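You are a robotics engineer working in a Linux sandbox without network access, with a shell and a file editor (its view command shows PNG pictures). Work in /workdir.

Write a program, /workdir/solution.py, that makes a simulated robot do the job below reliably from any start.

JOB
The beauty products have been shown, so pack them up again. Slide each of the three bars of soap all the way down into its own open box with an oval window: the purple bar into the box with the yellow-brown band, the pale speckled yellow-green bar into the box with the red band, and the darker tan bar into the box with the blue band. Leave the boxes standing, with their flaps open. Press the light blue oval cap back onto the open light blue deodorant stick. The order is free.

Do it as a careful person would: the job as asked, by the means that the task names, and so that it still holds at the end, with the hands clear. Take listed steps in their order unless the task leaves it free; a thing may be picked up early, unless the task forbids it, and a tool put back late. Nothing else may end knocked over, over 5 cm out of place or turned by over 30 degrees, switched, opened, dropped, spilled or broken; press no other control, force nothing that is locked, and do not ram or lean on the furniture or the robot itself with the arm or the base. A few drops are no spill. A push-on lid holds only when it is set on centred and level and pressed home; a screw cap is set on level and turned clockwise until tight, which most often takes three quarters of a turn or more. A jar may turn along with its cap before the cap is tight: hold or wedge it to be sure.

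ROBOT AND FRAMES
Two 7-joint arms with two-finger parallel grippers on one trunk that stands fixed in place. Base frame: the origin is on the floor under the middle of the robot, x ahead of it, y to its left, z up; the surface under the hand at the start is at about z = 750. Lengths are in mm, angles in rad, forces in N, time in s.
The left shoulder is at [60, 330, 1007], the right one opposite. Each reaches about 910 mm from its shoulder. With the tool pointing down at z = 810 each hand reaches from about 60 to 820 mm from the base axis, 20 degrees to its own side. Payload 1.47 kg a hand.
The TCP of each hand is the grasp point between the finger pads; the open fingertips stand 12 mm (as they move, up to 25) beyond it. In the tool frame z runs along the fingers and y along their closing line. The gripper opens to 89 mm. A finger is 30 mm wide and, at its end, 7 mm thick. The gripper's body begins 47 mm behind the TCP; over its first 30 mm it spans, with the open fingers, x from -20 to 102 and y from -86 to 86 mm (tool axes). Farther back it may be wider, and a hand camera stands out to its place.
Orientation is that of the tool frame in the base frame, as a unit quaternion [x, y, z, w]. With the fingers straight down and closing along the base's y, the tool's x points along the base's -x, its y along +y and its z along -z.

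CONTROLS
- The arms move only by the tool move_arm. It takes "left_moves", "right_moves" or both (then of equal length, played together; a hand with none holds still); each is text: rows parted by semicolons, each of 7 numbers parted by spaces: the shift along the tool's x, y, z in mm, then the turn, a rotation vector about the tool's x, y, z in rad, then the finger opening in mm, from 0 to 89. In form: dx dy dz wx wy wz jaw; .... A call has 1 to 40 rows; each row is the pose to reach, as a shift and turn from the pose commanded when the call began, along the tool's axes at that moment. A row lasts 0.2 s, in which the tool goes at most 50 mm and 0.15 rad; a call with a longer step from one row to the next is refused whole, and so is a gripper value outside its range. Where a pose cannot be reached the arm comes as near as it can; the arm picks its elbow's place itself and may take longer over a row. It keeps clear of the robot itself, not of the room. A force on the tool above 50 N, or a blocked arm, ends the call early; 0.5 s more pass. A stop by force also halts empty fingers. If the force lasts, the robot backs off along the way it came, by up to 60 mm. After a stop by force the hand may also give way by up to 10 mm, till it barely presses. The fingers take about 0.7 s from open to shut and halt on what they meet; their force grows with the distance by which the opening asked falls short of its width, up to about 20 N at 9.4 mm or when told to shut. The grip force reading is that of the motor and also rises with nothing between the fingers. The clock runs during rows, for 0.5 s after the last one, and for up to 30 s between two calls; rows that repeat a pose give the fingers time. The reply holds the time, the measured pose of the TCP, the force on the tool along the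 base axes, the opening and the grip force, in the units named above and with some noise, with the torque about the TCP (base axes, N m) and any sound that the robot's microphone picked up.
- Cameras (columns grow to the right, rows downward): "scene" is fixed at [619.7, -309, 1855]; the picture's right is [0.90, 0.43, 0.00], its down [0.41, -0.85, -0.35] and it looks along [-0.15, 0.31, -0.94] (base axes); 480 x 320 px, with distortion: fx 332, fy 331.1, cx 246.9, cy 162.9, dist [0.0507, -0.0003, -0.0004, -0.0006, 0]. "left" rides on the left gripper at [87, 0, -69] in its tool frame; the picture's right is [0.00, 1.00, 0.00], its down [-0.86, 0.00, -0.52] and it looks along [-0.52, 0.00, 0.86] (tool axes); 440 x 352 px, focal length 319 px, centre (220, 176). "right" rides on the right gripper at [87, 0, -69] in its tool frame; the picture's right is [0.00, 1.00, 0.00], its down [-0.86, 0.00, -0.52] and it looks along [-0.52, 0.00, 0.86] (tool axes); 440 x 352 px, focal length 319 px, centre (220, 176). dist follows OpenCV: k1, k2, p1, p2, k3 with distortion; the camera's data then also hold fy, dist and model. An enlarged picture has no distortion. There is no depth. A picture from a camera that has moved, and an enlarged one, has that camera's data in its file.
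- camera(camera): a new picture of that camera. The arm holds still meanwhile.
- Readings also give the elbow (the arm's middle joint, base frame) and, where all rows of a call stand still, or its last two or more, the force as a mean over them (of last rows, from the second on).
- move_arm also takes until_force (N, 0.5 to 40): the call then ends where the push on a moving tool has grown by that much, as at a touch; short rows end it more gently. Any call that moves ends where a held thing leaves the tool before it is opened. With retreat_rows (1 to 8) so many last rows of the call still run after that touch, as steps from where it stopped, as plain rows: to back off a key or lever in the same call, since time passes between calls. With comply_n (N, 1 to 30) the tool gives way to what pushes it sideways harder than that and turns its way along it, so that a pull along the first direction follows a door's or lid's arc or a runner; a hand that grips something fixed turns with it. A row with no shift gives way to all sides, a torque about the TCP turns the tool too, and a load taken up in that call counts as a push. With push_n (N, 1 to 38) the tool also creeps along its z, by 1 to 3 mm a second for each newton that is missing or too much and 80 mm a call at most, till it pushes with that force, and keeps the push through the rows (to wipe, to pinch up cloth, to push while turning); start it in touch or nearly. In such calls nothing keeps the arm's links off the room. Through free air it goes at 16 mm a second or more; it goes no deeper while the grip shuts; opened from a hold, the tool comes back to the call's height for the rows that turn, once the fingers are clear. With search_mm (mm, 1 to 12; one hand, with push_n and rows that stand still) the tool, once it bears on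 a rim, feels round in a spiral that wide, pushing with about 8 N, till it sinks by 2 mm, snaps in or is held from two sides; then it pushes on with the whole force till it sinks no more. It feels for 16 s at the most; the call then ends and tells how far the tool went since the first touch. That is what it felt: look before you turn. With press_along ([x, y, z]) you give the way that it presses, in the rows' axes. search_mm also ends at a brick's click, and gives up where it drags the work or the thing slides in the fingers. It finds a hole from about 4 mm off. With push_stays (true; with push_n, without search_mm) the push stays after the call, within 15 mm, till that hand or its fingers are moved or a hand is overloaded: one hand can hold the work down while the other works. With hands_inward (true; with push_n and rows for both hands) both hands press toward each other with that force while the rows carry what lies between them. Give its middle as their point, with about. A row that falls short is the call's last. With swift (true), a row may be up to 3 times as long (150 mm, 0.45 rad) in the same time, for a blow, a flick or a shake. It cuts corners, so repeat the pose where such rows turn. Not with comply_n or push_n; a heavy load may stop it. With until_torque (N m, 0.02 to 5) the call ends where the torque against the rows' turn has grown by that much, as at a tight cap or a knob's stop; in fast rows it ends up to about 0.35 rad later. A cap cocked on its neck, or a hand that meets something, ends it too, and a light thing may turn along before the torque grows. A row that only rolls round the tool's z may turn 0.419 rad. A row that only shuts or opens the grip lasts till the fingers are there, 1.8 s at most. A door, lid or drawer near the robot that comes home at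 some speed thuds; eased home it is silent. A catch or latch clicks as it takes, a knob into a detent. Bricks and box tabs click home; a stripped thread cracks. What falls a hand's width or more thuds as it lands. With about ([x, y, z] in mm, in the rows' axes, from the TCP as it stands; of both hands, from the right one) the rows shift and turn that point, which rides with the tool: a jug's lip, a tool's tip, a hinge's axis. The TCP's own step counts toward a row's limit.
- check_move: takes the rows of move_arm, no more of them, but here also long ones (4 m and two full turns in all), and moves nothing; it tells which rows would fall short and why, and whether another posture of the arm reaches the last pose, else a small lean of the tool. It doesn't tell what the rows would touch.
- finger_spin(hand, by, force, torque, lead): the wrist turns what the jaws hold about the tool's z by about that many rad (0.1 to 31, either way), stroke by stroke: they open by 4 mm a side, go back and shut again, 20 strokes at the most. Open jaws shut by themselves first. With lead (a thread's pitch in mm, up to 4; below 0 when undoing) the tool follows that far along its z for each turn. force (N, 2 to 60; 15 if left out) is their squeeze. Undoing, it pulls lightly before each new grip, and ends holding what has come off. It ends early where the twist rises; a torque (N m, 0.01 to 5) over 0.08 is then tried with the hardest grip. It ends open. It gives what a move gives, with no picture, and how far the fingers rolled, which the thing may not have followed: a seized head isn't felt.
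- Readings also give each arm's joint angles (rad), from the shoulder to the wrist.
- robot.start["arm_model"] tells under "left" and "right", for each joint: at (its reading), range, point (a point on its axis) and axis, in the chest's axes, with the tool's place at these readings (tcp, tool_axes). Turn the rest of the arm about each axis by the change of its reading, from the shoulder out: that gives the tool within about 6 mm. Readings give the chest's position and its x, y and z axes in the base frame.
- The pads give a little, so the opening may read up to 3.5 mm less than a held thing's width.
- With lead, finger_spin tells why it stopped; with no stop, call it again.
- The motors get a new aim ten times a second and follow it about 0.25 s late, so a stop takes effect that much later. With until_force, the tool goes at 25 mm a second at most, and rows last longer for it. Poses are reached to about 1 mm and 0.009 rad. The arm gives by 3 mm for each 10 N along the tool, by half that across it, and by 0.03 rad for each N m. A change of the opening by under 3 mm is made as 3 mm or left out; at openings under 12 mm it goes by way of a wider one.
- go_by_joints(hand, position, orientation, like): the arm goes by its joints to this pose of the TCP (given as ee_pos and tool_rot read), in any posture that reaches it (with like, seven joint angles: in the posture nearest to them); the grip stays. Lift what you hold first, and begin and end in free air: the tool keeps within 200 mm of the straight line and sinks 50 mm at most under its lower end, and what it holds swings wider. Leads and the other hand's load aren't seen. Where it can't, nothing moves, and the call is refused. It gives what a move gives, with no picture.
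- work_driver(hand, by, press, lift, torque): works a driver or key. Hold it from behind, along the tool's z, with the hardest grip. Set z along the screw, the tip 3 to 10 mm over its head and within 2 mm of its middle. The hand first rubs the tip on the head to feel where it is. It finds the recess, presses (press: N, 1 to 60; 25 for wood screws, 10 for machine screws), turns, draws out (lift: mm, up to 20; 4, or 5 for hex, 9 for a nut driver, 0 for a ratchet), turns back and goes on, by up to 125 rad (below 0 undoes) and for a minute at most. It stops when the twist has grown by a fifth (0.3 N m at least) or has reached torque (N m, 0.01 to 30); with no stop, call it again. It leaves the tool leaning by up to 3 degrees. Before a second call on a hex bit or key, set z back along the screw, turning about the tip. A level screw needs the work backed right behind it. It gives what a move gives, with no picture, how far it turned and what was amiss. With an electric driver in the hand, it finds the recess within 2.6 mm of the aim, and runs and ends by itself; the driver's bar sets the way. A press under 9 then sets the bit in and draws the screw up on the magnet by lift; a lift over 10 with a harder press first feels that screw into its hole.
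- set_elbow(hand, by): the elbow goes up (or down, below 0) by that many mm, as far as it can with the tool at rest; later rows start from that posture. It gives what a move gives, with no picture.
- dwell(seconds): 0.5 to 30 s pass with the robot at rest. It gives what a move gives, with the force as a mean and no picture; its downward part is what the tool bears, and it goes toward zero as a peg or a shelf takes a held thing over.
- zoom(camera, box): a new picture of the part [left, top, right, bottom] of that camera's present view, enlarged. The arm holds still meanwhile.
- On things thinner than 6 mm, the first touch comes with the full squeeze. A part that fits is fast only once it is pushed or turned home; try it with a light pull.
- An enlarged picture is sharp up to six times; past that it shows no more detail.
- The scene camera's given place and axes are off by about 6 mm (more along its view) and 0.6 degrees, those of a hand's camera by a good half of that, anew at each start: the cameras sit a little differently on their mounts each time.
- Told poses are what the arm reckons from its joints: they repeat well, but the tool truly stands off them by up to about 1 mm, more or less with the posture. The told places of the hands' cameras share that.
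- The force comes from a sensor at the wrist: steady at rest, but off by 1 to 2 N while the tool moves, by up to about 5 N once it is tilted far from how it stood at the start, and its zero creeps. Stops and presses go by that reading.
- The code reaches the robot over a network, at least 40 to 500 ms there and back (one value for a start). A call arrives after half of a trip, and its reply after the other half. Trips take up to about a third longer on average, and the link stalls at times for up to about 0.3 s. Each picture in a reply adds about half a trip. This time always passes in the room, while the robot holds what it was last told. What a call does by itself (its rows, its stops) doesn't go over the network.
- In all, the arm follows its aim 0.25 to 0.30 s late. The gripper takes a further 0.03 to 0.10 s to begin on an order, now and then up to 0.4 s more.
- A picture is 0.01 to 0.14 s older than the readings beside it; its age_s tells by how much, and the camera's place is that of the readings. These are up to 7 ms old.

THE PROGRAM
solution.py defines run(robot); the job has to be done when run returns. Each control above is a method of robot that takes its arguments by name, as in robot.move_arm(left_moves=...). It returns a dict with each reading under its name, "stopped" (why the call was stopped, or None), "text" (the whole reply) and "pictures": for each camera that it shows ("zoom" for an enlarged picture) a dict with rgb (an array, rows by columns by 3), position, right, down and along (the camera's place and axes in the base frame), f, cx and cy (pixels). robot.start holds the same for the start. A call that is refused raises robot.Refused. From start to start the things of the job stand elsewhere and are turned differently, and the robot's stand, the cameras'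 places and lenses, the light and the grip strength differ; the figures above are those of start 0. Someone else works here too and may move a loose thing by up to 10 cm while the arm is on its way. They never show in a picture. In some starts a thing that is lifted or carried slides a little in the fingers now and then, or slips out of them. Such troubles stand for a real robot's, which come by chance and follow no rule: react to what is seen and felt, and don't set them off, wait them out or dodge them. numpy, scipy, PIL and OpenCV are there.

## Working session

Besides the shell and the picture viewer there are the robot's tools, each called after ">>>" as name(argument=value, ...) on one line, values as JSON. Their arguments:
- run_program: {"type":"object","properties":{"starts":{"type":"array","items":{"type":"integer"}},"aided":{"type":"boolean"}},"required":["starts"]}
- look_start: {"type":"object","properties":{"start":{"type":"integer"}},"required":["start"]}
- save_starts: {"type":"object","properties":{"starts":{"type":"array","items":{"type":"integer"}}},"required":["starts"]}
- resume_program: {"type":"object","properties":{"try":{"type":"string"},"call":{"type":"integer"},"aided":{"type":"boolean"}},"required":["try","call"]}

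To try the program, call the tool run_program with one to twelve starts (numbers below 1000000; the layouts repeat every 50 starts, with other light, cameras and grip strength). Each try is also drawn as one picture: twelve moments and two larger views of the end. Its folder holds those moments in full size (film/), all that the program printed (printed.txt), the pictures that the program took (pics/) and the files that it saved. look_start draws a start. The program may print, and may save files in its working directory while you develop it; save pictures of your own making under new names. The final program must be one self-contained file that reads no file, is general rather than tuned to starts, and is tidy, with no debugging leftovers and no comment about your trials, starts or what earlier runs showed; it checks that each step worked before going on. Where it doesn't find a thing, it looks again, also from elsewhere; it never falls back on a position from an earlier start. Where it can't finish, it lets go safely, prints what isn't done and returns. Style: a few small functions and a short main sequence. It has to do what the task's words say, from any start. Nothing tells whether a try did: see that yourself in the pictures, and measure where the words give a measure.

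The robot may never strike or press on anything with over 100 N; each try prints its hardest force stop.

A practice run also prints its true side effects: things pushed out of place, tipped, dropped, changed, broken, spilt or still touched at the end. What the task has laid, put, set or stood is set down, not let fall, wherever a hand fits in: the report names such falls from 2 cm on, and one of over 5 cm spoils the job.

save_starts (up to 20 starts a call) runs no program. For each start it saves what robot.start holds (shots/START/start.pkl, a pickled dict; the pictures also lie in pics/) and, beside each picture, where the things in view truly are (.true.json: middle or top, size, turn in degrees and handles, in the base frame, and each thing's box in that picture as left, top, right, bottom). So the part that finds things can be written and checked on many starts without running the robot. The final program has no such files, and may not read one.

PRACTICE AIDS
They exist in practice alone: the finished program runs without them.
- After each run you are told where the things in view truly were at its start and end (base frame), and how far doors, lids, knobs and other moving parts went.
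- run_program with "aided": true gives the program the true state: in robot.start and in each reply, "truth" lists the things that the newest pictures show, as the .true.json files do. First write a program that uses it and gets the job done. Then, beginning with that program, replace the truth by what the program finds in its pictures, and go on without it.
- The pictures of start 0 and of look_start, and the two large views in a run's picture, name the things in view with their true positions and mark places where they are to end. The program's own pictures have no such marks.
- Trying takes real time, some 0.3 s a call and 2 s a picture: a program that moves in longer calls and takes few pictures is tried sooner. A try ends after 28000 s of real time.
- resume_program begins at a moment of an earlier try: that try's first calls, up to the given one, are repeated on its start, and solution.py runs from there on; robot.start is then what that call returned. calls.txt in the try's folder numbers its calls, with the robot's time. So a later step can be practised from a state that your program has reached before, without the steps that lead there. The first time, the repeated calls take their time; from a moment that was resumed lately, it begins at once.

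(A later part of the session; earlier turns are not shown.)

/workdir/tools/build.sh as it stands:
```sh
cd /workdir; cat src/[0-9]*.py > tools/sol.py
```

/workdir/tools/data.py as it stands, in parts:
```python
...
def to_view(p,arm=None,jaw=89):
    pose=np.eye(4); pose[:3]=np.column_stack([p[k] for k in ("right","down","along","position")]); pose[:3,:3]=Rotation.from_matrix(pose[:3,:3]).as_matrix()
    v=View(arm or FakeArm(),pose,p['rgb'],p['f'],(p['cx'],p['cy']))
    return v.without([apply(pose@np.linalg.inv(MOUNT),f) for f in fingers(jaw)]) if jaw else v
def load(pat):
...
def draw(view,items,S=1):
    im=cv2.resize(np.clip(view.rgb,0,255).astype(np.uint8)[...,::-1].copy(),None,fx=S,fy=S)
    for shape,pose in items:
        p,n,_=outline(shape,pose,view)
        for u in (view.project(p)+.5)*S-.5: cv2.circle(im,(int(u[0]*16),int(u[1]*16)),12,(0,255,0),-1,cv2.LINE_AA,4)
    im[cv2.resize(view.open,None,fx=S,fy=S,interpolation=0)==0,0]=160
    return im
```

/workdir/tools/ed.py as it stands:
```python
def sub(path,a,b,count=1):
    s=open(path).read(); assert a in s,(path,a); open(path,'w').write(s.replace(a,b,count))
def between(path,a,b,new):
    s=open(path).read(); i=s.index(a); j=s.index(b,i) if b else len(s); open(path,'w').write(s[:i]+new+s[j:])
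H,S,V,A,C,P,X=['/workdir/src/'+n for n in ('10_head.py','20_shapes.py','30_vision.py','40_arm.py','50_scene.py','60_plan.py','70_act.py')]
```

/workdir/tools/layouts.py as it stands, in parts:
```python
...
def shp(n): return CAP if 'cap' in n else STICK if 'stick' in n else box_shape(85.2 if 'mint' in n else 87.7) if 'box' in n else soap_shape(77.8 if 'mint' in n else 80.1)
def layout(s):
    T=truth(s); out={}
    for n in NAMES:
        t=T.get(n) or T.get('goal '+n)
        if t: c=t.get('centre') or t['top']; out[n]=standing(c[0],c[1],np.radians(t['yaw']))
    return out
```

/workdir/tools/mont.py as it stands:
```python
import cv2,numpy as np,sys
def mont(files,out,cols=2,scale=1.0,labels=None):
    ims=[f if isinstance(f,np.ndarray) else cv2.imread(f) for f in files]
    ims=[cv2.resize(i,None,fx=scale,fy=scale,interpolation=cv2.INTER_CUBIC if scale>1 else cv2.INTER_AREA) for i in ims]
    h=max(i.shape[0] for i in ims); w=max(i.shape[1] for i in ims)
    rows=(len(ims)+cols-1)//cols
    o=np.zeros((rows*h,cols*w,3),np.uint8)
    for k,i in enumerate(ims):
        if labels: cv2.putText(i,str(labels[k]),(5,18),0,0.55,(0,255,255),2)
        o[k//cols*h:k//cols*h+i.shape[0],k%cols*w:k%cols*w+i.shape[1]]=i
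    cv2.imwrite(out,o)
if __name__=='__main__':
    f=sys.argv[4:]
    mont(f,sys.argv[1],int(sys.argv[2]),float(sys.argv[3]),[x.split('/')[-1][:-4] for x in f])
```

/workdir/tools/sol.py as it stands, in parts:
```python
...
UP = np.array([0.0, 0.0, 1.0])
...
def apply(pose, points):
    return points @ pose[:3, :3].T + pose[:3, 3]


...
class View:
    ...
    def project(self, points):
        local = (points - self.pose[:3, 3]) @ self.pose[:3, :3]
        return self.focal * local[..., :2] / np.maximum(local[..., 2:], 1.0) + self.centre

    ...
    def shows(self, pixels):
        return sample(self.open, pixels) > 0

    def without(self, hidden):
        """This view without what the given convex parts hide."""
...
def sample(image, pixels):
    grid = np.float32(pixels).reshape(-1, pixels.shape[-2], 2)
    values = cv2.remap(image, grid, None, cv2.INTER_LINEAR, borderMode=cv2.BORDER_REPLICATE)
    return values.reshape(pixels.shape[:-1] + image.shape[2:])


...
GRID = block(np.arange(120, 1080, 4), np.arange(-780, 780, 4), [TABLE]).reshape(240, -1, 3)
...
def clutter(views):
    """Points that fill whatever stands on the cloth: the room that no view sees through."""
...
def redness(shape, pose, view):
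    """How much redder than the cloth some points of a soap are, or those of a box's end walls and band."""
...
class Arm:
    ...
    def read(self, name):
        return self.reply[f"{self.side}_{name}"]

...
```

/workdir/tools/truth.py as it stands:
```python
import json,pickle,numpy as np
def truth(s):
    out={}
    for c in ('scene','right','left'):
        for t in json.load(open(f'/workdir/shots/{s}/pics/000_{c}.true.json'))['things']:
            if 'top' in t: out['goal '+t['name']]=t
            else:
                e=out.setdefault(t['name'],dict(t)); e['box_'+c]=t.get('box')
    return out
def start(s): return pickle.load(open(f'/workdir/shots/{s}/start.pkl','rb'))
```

>>> run_program(starts=[0])

```text
start 0: the program ran to its end; ended at 82 s after 40 calls; force stops 0; side effects: none; picture: runs/016_start0/film.png
truly, at the start (base frame, mm): lavender soap middle [310.0, -29.0, 778.0], turned -149.0 degrees; lavender soap box top [468.0, -132.0, 752.0], turned -87.0 degrees; mint soap middle [374.0, -346.0, 778.0], turned -69.0 degrees; mint soap box top [772.0, 24.0, 752.0], turned -81.0 degrees; oatmeal soap middle [310.0, 131.0, 778.0], turned 44.0 degrees; oatmeal soap box top [614.0, -137.0, 752.0], turned 85.0 degrees; deodorant stick middle [877.0, 238.0, 802.0], turned 126.0 degrees; lavender soap box flap middle [499.0, -130.0, 823.0], turned to 160.0 degrees (shut 0.0, open 160.0); deodorant cap middle [520.0, 240.0, 767.0], turned -90.0 degrees; lavender soap box middle [468.0, -132.0, 783.0], turned -87.0 degrees; oatmeal soap box flap middle [583.0, -135.0, 823.0], turned to 160.0 degrees (shut 0.0, open 160.0); body butter jar lid middle [667.0, 310.0, 808.0], turned -76.0 degrees; oatmeal soap box middle [614.0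, -137.0, 783.0], turned 85.0 degrees; body butter jar middle [667.0, 310.0, 780.0], turned -76.0 degrees; perfume vial middle [571.0, -207.0, 758.0], turned -93.0 degrees; perfume sample box flap middle [573.0, -261.0, 759.0], turned to 0.0 degrees (shut 0.0, open 160.0)
truly, at the end (base frame, mm): lavender soap middle [310.0, -29.0, 778.0], turned -149.0 degrees; lavender soap box top [468.0, -132.0, 752.0], turned -87.0 degrees; mint soap middle [374.0, -346.0, 778.0], turned -69.0 degrees; mint soap box top [772.0, 24.0, 752.0], turned -81.0 degrees; oatmeal soap middle [310.0, 131.0, 778.0], turned 44.0 degrees; oatmeal soap box top [614.0, -137.0, 752.0], turned 85.0 degrees; deodorant stick middle [877.0, 238.0, 802.0], turned 126.0 degrees; deodorant cap middle [520.0, 240.0, 767.0], turned -90.0 degrees; silk hydrangea bunch middle [732.0, -469.0, 876.0], turned -90.0 degrees; yellow cage lid middle [595.0, -398.0, 835.0], turned to -0.0 degrees (shut 0.0, open 105.0); black cage lid middle [625.0, -500.0, 844.0], turned to -0.0 degrees (shut 0.0, open 105.0)
truly, parts that move: lavender soap box flap turns from 0 (shut) to 160 (open) degrees: 160 at the start, 160 to 160 on the way, 160 at the end; oatmeal soap box flap turns from 0 (shut) to 160 (open) degrees: 160 at the start, 160 to 160 on the way, 160 at the end; perfume sample box flap turns from 0 (shut) to 160 (open) degrees: 0 at the start, 0 to 0 on the way, 0 at the end; yellow cage lid turns from 0 (shut) to 105 (open) degrees: -0 at the start, -0 to -0 on the way, -0 at the end; yellow cage hook turns from 0 (shut) to 80 (open) degrees: -0 at the start, -0 to -0 on the way, -0 at the end; face oil box flap turns from 0 (shut) to 160 (open) degrees: -0 at the start, -0 to -0 on the way,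 -0 at the end; mint soap box flap turns from 0 (shut) to 160 (open) degrees: 160 at the start, 160 to 160 on the way, 160 at the end; black cage lid turns from 0 (shut) to 105 (open) degrees: -0 at the start, -0 to -0 on the way, -0 at the end
calls 40 cpu 0
```

```bash
cd /workdir && cat $(ls -d runs/* | tail -1)/out.txt | cut -c1-200
```

```text
goal 500 200 0 0 strain 0.00
J 10.1s [ 0.1 -0.5 -0.1  0.1 -0.   0.1] [ 0.4 -0.1 -0.1  2.  -0.   1.2  0. ] elb 1301.8 
  M 1.0s True [ 0.3  0.  -0.3] [ 0.3  0.  -0.1  2.1 -0.   1.  -0. ] elb 1299.9
  M 1.1s True [0.2 0.2 0.5] [ 0.3 -0.1 -0.1  2.  -0.   1.2  0. ] elb 1302.2
goal 300 -10 0.8 0 strain 0.03
J 1.7s [-0.8  0.4 -0.7 -0.  -0.1  0. ] [ 0.9 -0.2  0.   2.2  0.   1.2  0.8] elb 1305.0 
  M 1.0s True [ 0.2 -0.  -0.3] [ 0.9 -0.1  0.   2.3  0.   1.   0.8] elb 1303.9
  M 1.1s True [-0.5 -0.   0.7] [ 0.9 -0.2  0.1  2.2  0.   1.2  0.8] elb 1305.1
goal 780 330 -0.6 0.8 strain 0.06
J 2.9s [-0.  -0.4 -0.2 -0.2  0.2 -0.1] [-0.5  0.5  0.5  1.6  0.5  0.5 -1.1] elb 1235.9 
  M 1.1s True [-0.1 -0.1 -0.8] [-0.5  0.6  0.6  1.7  0.6  0.4 -1.2] elb 1217.1
  M 1.0s True [-0.4 -0.1  0.6] [-0.5  0.5  0.5  1.6  0.5  0.5 -1.1] elb 1236.2
goal 300 210 -2.0 0.0 strain 0.20
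J 2.3s [ 0.3  0.4 -0.4  0.  -0.1 -0.3] [ 0.7 -0.8 -0.2  2.6 -0.1  1.3 -1.8] elb 1255.0 
  M 1.1s True [ 0.2  0.2 -0.1] [ 0.7 -0.7 -0.2  2.7 -0.2  1.1 -1.9] elb 1261.9
  M 1.0s True [0.5 0.3 0.4] [ 0.7 -0.8 -0.2  2.6 -0.1  1.3 -1.9] elb 1254.9
goal 620 460 1.5 0.5 strain 0.28
J 4.9s [-0.2 -0.1  0.6  0.1 -0.2 -0.1] [ 0.2  0.4 -0.3  1.5 -0.4  1.3  1.8] elb 1261.1 
  M 1.0s True [0.1 0.1 0.6] [ 0.2  0.4 -0.3  1.7 -0.4  1.2  1.8] elb 1252.0
  M 1.1s True [-0.6 -0.5  0.4] [ 0.2  0.4 -0.3  1.5 -0.4  1.3  1.8] elb 1261.0
goal 400 0 1.2 0.9 strain 0.27
J 2.5s [ 0.4 -0.   0.8  0.1  0.  -0.1] [ 0.7 -0.   0.5  2.2 -1.   1.2  2. ] elb 1301.1 
  M 1.0s True [0.5 0.6 0.6] [ 0.7  0.1  0.5  2.2 -1.1  1.2  2.2] elb 1294.0
  M 1.8s True [-0.1 -0.   0.4] [ 0.7 -0.   0.5  2.2 -1.   1.2  2. ] elb 1301.1
goal 360 0 -1.5 0.26 strain 0.20
J 5.1s [ 0.2 -0.2 -0.3 -0.2 -0.1 -0.2] [ 0.6 -0.1  0.1  2.1  0.3  1.2 -1.7] elb 1303.9 
  M 1.0s True [ 0.6 -0.5 -0.2] [ 0.6 -0.   0.2  2.2  0.3  1.  -1.8] elb 1301.0
  M 1.2s True [-0.1  0.3 -0. ] [ 0.6 -0.1  0.1  2.1  0.3  1.2 -1.7] elb 1303.9
goal 650 100 2.2 0 strain 0.30
J 5.2s [-0.3 -0.1  0.  -0.3 -0.  -0. ] [ 0.4  0.6 -0.1  1.1  0.   1.4  2.2] elb 1221.9 
  M 1.0s True [-0.6  0.5 -0.3] [ 0.4  0.6 -0.1  1.3  0.   1.2  2.2] elb 1219.0
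  M 1.1s True [-0.3  0.   0.8] [ 0.4  0.6 -0.1  1.1  0.   1.4  2.2] elb 1222.1
goal 650 100 -2.2 0 strain 0.30
J 5.7s [-0.2 -0.4  0.1  0.1  0.   0. ] [ 0.3  0.6  0.   1.1 -0.   1.4 -2.2] elb 1220.0 
  M 1.1s True [ 0.4  0.1 -0.3] [ 0.3  0.6  0.   1.3 -0.   1.2 -2.2] elb 1220.0
  M 1.0s True [0.2 0.4 1.2] [ 0.3  0.6  0.1  1.1 -0.   1.4 -2.2] elb 1221.3
goal 850 250 0 1.05 strain 0.00
J 3.3s [-0.4  1.8  0.7  0.2 -0.2  0. ] [ 0.3  0.7 -0.1  1.4  0.9 -0.1 -0.8] elb 1198.0 
  M 1.8s True [-0.5  0.7  0.1] [ 0.   0.8  0.3  1.4  0.9 -0.3 -1. ] elb 1168.2
  M 1.2s True [-0.2  0.7  0.7] [ 0.3  0.7 -0.1  1.4  0.9 -0.1 -0.8] elb 1197.8
goal 450 150 0 1.05 strain inf
J 2.5s [ 0.3  0.2 -0.2 -0.   0.3  0.2] [ 0.8 -0.5 -0.2  3.   0.4 -0.5 -0.4] elb 1293.0 
  M 1.1s True [-0.8 -0.1  0.2] [ 1.  -0.1 -0.5  3.   0.1 -0.8 -0.1] elb 1303.2
  M 1.0s True [-0.1  0.4  0.2] [ 0.8 -0.5 -0.2  3.   0.5 -0.5 -0.4] elb 1292.0
goal 500 100 0.3 -0.6 strain 0.14
J 3.6s [-0.3  0.2  0.3  0.1 -0.1  0. ] [0.3 0.7 0.3 1.1 0.  2.  0.3] elb 1208.0 
  M 1.1s True [ 0.1 -0.2 -0.7] [0.2 0.7 0.3 1.2 0.  1.8 0.3] elb 1207.2
  M 1.0s True [-0.2  0.6  0.3] [0.3 0.7 0.3 1.1 0.  2.  0.3] elb 1208.8
goal 250 240 0 0 strain inf
J 2.7s [ 0.1  0.9  0.2  0.2 -0.1 -0.3] [ 0.4 -1.   0.   2.7  0.   1.4 -0. ] elb 1213.0 
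  M 1.0s True [-0.6  0.4  0.2] [ 0.4 -1.   0.   2.9  0.   1.2 -0. ] elb 1213.0
  M 1.1s True [0.2 0.2 0.1] [ 0.4 -1.   0.   2.7  0.   1.4 -0. ] elb 1212.0
clock: 81.5
left_ee_pos: [250.1, 239.7, 999.9]
left_tool_rot: [0.975, -0.221, 0.001, 0.001]
left_con
```

```bash
cd /workdir
cat tools/data.py; cat tools/layouts.py | head -30; ls runs/ | tr '\n' ' '; python - <<'E'
import pickle
L=pickle.load(open('/workdir/runs/015_start234/log.pkl','rb'))
print([ (i,n) for i,(n,k,r) in enumerate(L) if n=='camera'])
r=[r for n,k,r in L if n=='camera'][3]
print(r['truth'][0])
E
```

```text
import sys; sys.path.insert(0,'/workdir/tools')
import pickle,glob,numpy as np,cv2
from sol import *
from mont import mont
class FakeArm:
    def __init__(s,e=np.eye(4)): s.camera_error=e; s.sightings=[]; s.side='?'
    calibrate=Arm.calibrate
def to_view(p,arm=None,jaw=89):
    pose=np.eye(4); pose[:3]=np.column_stack([p[k] for k in ("right","down","along","position")]); pose[:3,:3]=Rotation.from_matrix(pose[:3,:3]).as_matrix()
    v=View(arm or FakeArm(),pose,p['rgb'],p['f'],(p['cx'],p['cy']))
    return v.without([apply(pose@np.linalg.inv(MOUNT),f) for f in fingers(jaw)]) if jaw else v
def load(pat):
    out={}
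    for f in sorted(glob.glob('/workdir/runs/'+pat)):
        d=pickle.load(open(f,'rb')); T={}
        for t in d.get('truth',[])+[t for L in d.get('looks',[]) for t in L['truth']]:
            if t['name'].endswith(('soap','soap box','deodorant cap','stick')):
                c=t.get('centre') or t['top']; T[t['name']]=standing(c[0],c[1],np.radians(t['yaw']))
        d['T']=T; out[f.split('/')[3]]=d
    return out
def draw(view,items,S=1):
    im=cv2.resize(np.clip(view.rgb,0,255).astype(np.uint8)[...,::-1].copy(),None,fx=S,fy=S)
    for shape,pose in items:
        p,n,_=outline(shape,pose,view)
        for u in (view.project(p)+.5)*S-.5: cv2.circle(im,(int(u[0]*16),int(u[1]*16)),12,(0,255,0),-1,cv2.LINE_AA,4)
    im[cv2.resize(view.open,None,fx=S,fy=S,interpolation=0)==0,0]=160
    return im
import sys; sys.path.insert(0,'/workdir/tools')
from data import *
from truth import truth
NAMES=['lavender soap','mint soap','oatmeal soap','deodorant cap','lavender soap box','mint soap box','oatmeal soap box','deodorant stick']
def shp(n): return CAP if 'cap' in n else STICK if 'stick' in n else box_shape(85.2 if 'mint' in n else 87.7) if 'box' in n else soap_shape(77.8 if 'mint' in n else 80.1)
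def layout(s):
    T=truth(s); out={}
    for n in NAMES:
        t=T.get(n) or T.get('goal '+n)
        if t: c=t.get('centre') or t['top']; out[n]=standing(c[0],c[1],np.radians(t['yaw']))
    return out
002_start1 005_start0 006_start0 007_start102 007_start115 007_start120 007_start127 008_start108 008_start118 008_start134 008_start141 008_start143 008_start148 009_start32 010_start155 010_start162 010_start170 010_start177 010_start184 010_start191 010_start193 010_start198 011_start170 012_start162 012_start184 012_start191 012_start193 012_start198 013_start0 014_start50 015_start100 015_start212 015_start218 015_start234 015_start235 015_start241 016_start0 [(3, 'camera'), (5, 'camera'), (7, 'camera'), (9, 'camera'), (12, 'camera'), (14, 'camera'), (16, 'camera'), (18, 'camera'), (39, 'camera'), (41, 'camera'), (43, 'camera'), (45, 'camera'), (48, 'camera'), (50, 'camera'), (52, 'camera'), (54, 'camera')]
{'name': 'lavender soap', 'centre': [829.0, 356.0, 778.0], 'size': [81.0, 25.0, 56.0], 'yaw': 144.0, 'tilt': 0, 'foot_top_z': [750.0, 806.0]}
```

```bash
cd /workdir && cat > tools/sweeps.py <<'E'
from data import *
def sweeps():
    out={}
    for f in sorted(glob.glob('/workdir/runs/01[345]_*/log.pkl')):
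        L=pickle.load(open(f,'rb')); vs=[to_view(list(r['pictures'].values())[0]) for n,k,r in L if n=='camera'][:8]
        out[int(f.split('start')[1].split('/')[0])]=vs
    return out
if __name__=='__main__':
    S=sweeps()
    for s in (218,234):
        ims=[draw(v,[]) for v in S[s]]
        cv2.imwrite(f'view/sw{s}.jpg',np.vstack([np.hstack(ims[:4]),np.hstack(ims[4:])]))
    a=np.vstack([cv2.imread(f'view/sw{s}.jpg') for s in (218,234)]); cv2.imwrite('view/a.jpg',cv2.resize(a,None,fx=.75,fy=.75,interpolation=cv2.INTER_AREA))
E
cd tools && python -c "
import os; os.chdir('/workdir'); exec(open('tools/sweeps.py').read())"
```

```text
Traceback (most recent call last):
  File "<string>", line 2, in <module>
    import os; os.chdir('/workdir'); exec(open('tools/sweeps.py').read())
                                     ~~~~^^^^^^^^^^^^^^^^^^^^^^^^^^^^^^^^
  File "<string>", line 1, in <module>
ModuleNotFoundError: No module named 'data'
```

View /workdir/view/a.jpg

```text
The path /workdir/view/a.jpg does not exist. Please provide a valid path.
```

```bash
cd /workdir && python tools/sweeps.py
```

```text
(no output)
```

View /workdir/view/a.jpg

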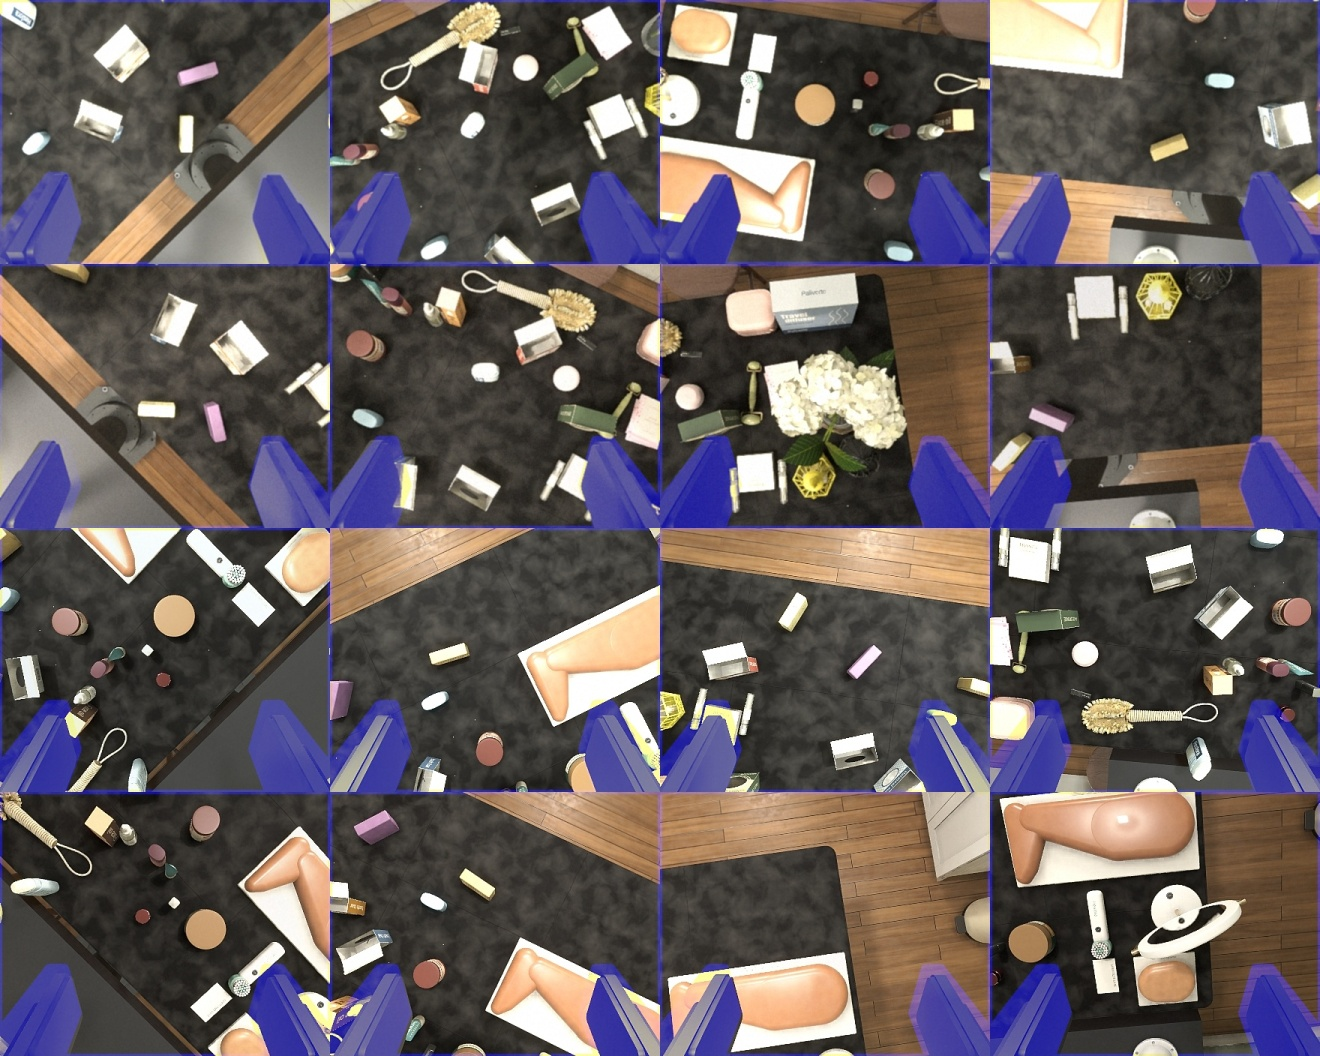

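```bash
cd /workdir && python - <<'E'
import sys; sys.path.insert(0,'tools')
from ed import *
between(V,'def clutter(views):','def redness(','''def clutter(views):
    """Points that fill whatever stands on the cloth: columns that rise until some views see through them."""
    def votes(points):
        pixels = [view.project(points) for view in views]
        return np.sum([[view.shows(at) & (sample(view.cloth, at) == wanted) for wanted in (0, 1)]
                       for view, at in zip(views, pixels)], axis=0)

    solid, clear = votes(GRID)
    labels = ndimage.label(ndimage.binary_opening(clear > solid, iterations=4))[0]
    cloth = np.argwhere(labels == np.bincount(labels[labels > 0]).argmax())
    table = cv2.fillConvexPoly(np.zeros(labels.shape, np.uint8), cv2.convexHull(cloth[:, ::-1].copy()), 1)
    columns, points = ndimage.binary_opening((table > 0) & (2 * solid > clear), iterations=1), []
    for z in range(4, 320, 8):
        solid, clear = votes(GRID + UP * z)
        columns &= solid > 3 * clear
        points.append(GRID[columns] + UP * z)
    return np.vstack(points)


''')
E
sh tools/build.sh; cat > tools/hm.py <<'E'
from sweeps import *
from layouts import *
import time
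S=sweeps(); ims=[]
for s in (218,234,235,241):
    lay=layout(s%50); parts=[apply(p,q) for n,p in lay.items() for q in shp(n).parts]
    t=time.time(); P=clutter([v.without(parts) for v in S[s]]); print(s,len(P),time.time()-t)
    H=np.zeros(GRID.shape[:2]); np.maximum.at(H,(((P[:,0]-120)/4).round().astype(int),((P[:,1]+780)/4).round().astype(int)),P[:,2]-750)
    im=cv2.applyColorMap(np.uint8(np.clip(H/320*255,0,255)),cv2.COLORMAP_JET); im[H==0]=0; im[H>125]=np.maximum(im[H>125],(0,0,120))
    for n,p in lay.items(): cv2.circle(im,(int((p[1,3]+780)/4),int((p[0,3]-120)/4)),4,(255,255,255),-1)
    ims.append(cv2.resize(im[::-1,::-1],None,fx=1.6,fy=1.6,interpolation=0))
cv2.imwrite('view/a.jpg',np.vstack([np.hstack(ims[:2]),np.hstack(ims[2:])]))
E
python tools/hm.py
```

```text
218 249889 3.0343403816223145
234 170981 2.8096911907196045
235 183214 3.431460380554199
241 241011 3.3655381202697754
```

View /workdir/view/a.jpg

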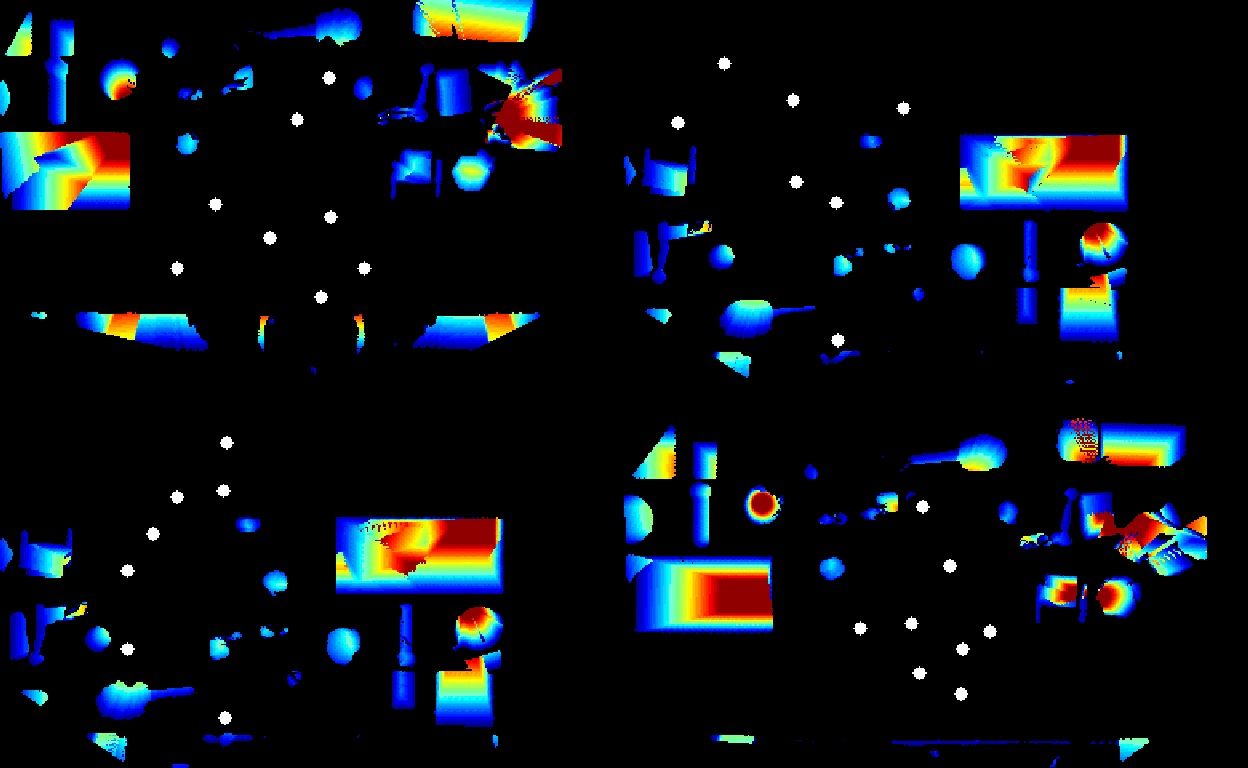

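```bash
cd /workdir && for s in 235 241 100 218; do echo == $s; grep -E "inside|press|stick|cap:" runs/015_start$s/dbg.txt | tail -n +3 | cut -c1-185 | sed 's/right_contact_force/rF/; s/left_contact_force/lF/; s/stopped in row//' | head -9; done; cat tools/plansim.py; cat tools/truth.py
```

```text
== 235
38 t89 cpu17 found stick -0.02  vs deodorant stick [0.5 0.3 0. ] dyaw -0.7 tilt 0
89 t187 cpu32 inspect r thing 0 0.38 seen 0.53 [-57.28  -7.13  -7.44   1.44   1.68   0.99]  vs deodorant stick [ 158.9 -454.8  -31.6] dyaw -82.7 tilt 0
114 t234 cpu37 inside 48.53995176324179 {'stopped': " 14 (left hand): the force on the tool changed by as much as was asked; the commanded pose now lies on the row's line,
122 t242 cpu37 inside 50.43995176324188 {'stopped': " 8 (left hand): the force on the tool changed by as much as was asked; the commanded pose now lies on the row's line, 
130 t253 cpu38 inside 49.33997841273185 {'stopped': " 17 (left hand): the force on the tool changed by as much as was asked; the commanded pose now lies on the row's line,
132 t256 cpu40 plan cap:lT15(0.5+0.4)
142 t278 cpu40 locate l stick 1.00 seen 1.00 [-0.41  0.48 -0.02  0.02  0.01  0.53]  vs deodorant stick [ 0. -0. -0.] dyaw -0.1 tilt 0
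145 t280 cpu40 check l stick 1.00 seen 0.37 [0.03 0.71 0.   0.   0.   0.01]  vs deodorant stick [-0.7  0.1  0. ] dyaw -0.1 tilt 0
146 t282 cpu40 inside 25.700000000000045 {'stopped': " 8 (left hand): the force on the tool changed by as much as was asked; the commanded pose now lies on the row's line,
== 241
35 t84 cpu16 found stick -0.10  vs deodorant stick [-0.5 -0.5  0. ] dyaw -0.0 tilt 0
71 t166 cpu31 inside -0.8536349960120333 {'stopped': None, 'lF': [0.0, 0.3, -0.6], 'rF': [-0.4, 0.3, -0.6]}
91 t206 cpu35 inside 1.0848260300666652 {'stopped': None, 'lF': [0.8, 0.1, -0.8], 'rF': [0.0, 0.6, 0.2]}
110 t241 cpu37 inside 0.2956775329321317 {'stopped': None, 'lF': [0.7, -0.1, -1.5], 'rF': [-0.3, 0.6, 0.2]}
114 t244 cpu39 plan cap:rT15>312,-60(0.1+0.1)
128 t273 cpu39 plan cap:rT55(0.4+0.7)
138 t287 cpu39 locate r stick 1.00 seen 1.00 [ 1.3  -0.66 -0.   -0.   -0.    0.27]  vs deodorant stick [ 0.4  0.6 -0. ] dyaw 0.3 tilt 0
142 t293 cpu39 inside 21.39036733880141 {'stopped': " 13 (right hand): the force on the tool changed by as much as was asked; the commanded pose now lies on the row's line
146 t297 cpu39 locate r stick 1.00 seen 1.00 [-0.2  -0.21 -0.   -0.01 -0.   -0.08]  vs deodorant stick [ 0.6  0.4 -0. ] dyaw 0.2 tilt 0
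== 100
37 t87 cpu17 found stick -0.09  vs deodorant stick [0.2 0.5 0. ] dyaw -0.1 tilt 0
71 t171 cpu30 inside -1.0513837828614214 {'stopped': None, 'lF': [0.4, -0.7, 0.0], 'rF': [-0.1, -0.4, -1.3]}
89 t197 cpu32 inside 41.18367373276101 {'stopped': " 11 (right hand): the force on the tool changed by as much as was asked; the commanded pose now lies on the row's line,
98 t214 cpu32 inside -0.6163262672389465 {'stopped': None, 'lF': [0.2, -0.7, 0.3], 'rF': [0.2, -0.4, -1.6]}
118 t253 cpu33 inside 0.7759883982847668 {'stopped': None, 'lF': [0.1, 0.7, -1.7], 'rF': [1.0, -1.4, -0.6]}
122 t257 cpu34 plan cap:lE45(0.5+4.1)
132 t272 cpu34 locate l stick 1.00 seen 1.00 [-0.78  0.59 -0.01  0.    0.    0.14]  vs deodorant stick [ 0.2 -0.5 -0. ] dyaw 0.1 tilt 0
136 t280 cpu34 inside 1.8999999999999773 {'stopped': None, 'lF': [0.3, -1.1, 1.9], 'rF': [1.2, -1.5, -0.9]}
137 t284 cpu34 press {'stopped': " 15 (left hand): the force on the tool changed by as much as was asked; the commanded pose now lies on the row's line, as far along as th
== 218
37 t101 cpu16 found stick -0.08  vs deodorant stick [ 0.1 -0.3  0. ] dyaw -0.4 tilt 0
69 t189 cpu30 inside -0.8103971064626876 {'stopped': None, 'lF': [0.1, 0.0, 0.2], 'rF': [0.2, -0.2, -0.9]}
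123 t314 cpu51 inside 0.585866966107119 {'stopped': None, 'lF': [0.1, 0.1, -0.6], 'rF': [0.4, -0.6, 0.2]}
127 t319 cpu52 plan cap:lT30(0.3+0.5)
137 t338 cpu52 locate l stick 1.00 seen 1.00 [-0.23  1.12 -0.01 -0.02 -0.    0.29]  vs deodorant stick [-0.8 -1.1 -0. ] dyaw -0.1 tilt 0
140 t342 cpu52 check l stick 1.00 seen 0.17 [-0.74 -0.59  0.    0.    0.    0.06]  vs deodorant stick [ 0.1 -1.4  0. ] dyaw -0.0 tilt 0
141 t349 cpu53 inside 1.2000000000000455 {'stopped': None, 'lF': [0.4, 0.4, 2.0], 'rF': [0.3, -0.4, 0.2]}
142 t353 cpu53 press {'stopped': None, 'lF': [-3.0, 1.5, 15.7], 'rF': [0.4, -0.4, 0.0], 'heard': 'snap'}
146 t358 cpu53 locate l stick 0.40 seen 1.00 [-1.13  1.14  0.   -0.   -0.01  6.66]  vs deodorant stick [-1.3 -2.6  0. ] dyaw 6.6 tilt 0
"""Offline: plan all layouts with true poses and true clutter boxes."""
import sys,time; sys.path.insert(0,'/workdir/tools')
from layouts import *
from truth import start
import sol
MY=dict(zip(NAMES,['purple soap','speckled soap','tan soap','cap','yellow-brown box','red box','blue box','stick']))
EXTRA={(2,'mint soap box'):None,(5,'deodorant cap'):(470,240),(20,'deodorant cap'):(729,159),(34,'deodorant cap'):(726,156),(35,'deodorant cap'):(728,158),(43,'deodorant cap'):(470,340)}
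class R: pass
def setup(s):
    r=R(); r.start=start(s); arms=Arm(r,'left'),Arm(r,'right'); sc=Scene(); L=layout(s)
    for (k,n),p in EXTRA.items():
        if k==s and p: L[n]=standing(*p,-np.pi/2)
    for n,p in L.items(): sc.things[MY[n]]=Thing(MY[n],THINGS[MY[n]][0],p)
    pts=[]
    for n,t in truth(s).items():
        if 'soap' not in n and 'deod' not in n and 'centre' in t and 'size' in t and 'foot_top_z' in t:
            a,b,_=t['size']; pts.append(apply(standing(*t['centre'][:2],np.radians(t.get('yaw',0)),0),filling(block((-a/2,a/2),(-b/2,b/2),t['foot_top_z']),8)))
    sc.clutter=np.vstack(pts); sc.field=Delaunay([t.pose[:2,3] for t in sc.things.values()])
    return arms,sc
def describe(p):
    g=p.take.grip; t=g.tool
    return f"{p.item.name[:3]}:{p.take.arm.side[0]}{'E' if g.width>40 else 'T'}{np.degrees(np.arcsin(t[2,0])):.0f}{'b' if p.take.back else ''}{'' if p.target else '>%d,%d'%tuple(p.leave.pose[:2,3])}({p.take.cost:.1f}+{p.leave.cost:.1f})"
def plans(s):
    arms,sc=setup(s); todo={a:b for a,b in JOBS.items() if a in sc.things and b in sc.things}; out=[]
    while todo and len(out)<9:
        p=min((plan_job(arms,sc,sc.things[a],sc.things[b]) for a,b in todo.items()),key=lambda p:p.cost)
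        if p.cost==np.inf: print(s,'STUCK',todo); break
        out.append((p,))
        if p.target: del todo[p.item.name]; del sc.things[p.item.name]
        else: p.item.pose=p.leave.pose
    return out
if __name__=='__main__':
    for s in eval(sys.argv[1]):
        t=time.time(); P=plans(s); print(s,' '.join(describe(p[0]) for p in P),'%.0fs'%(time.time()-t),flush=True)
import json,pickle,numpy as np
def truth(s):
    out={}
    for c in ('scene','right','left'):
        for t in json.load(open(f'/workdir/shots/{s}/pics/000_{c}.true.json'))['things']:
            if 'top' in t: out['goal '+t['name']]=t
            else:
                e=out.setdefault(t['name'],dict(t)); e['box_'+c]=t.get('box')
    return out
def start(s): return pickle.load(open(f'/workdir/shots/{s}/start.pkl','rb'))
```

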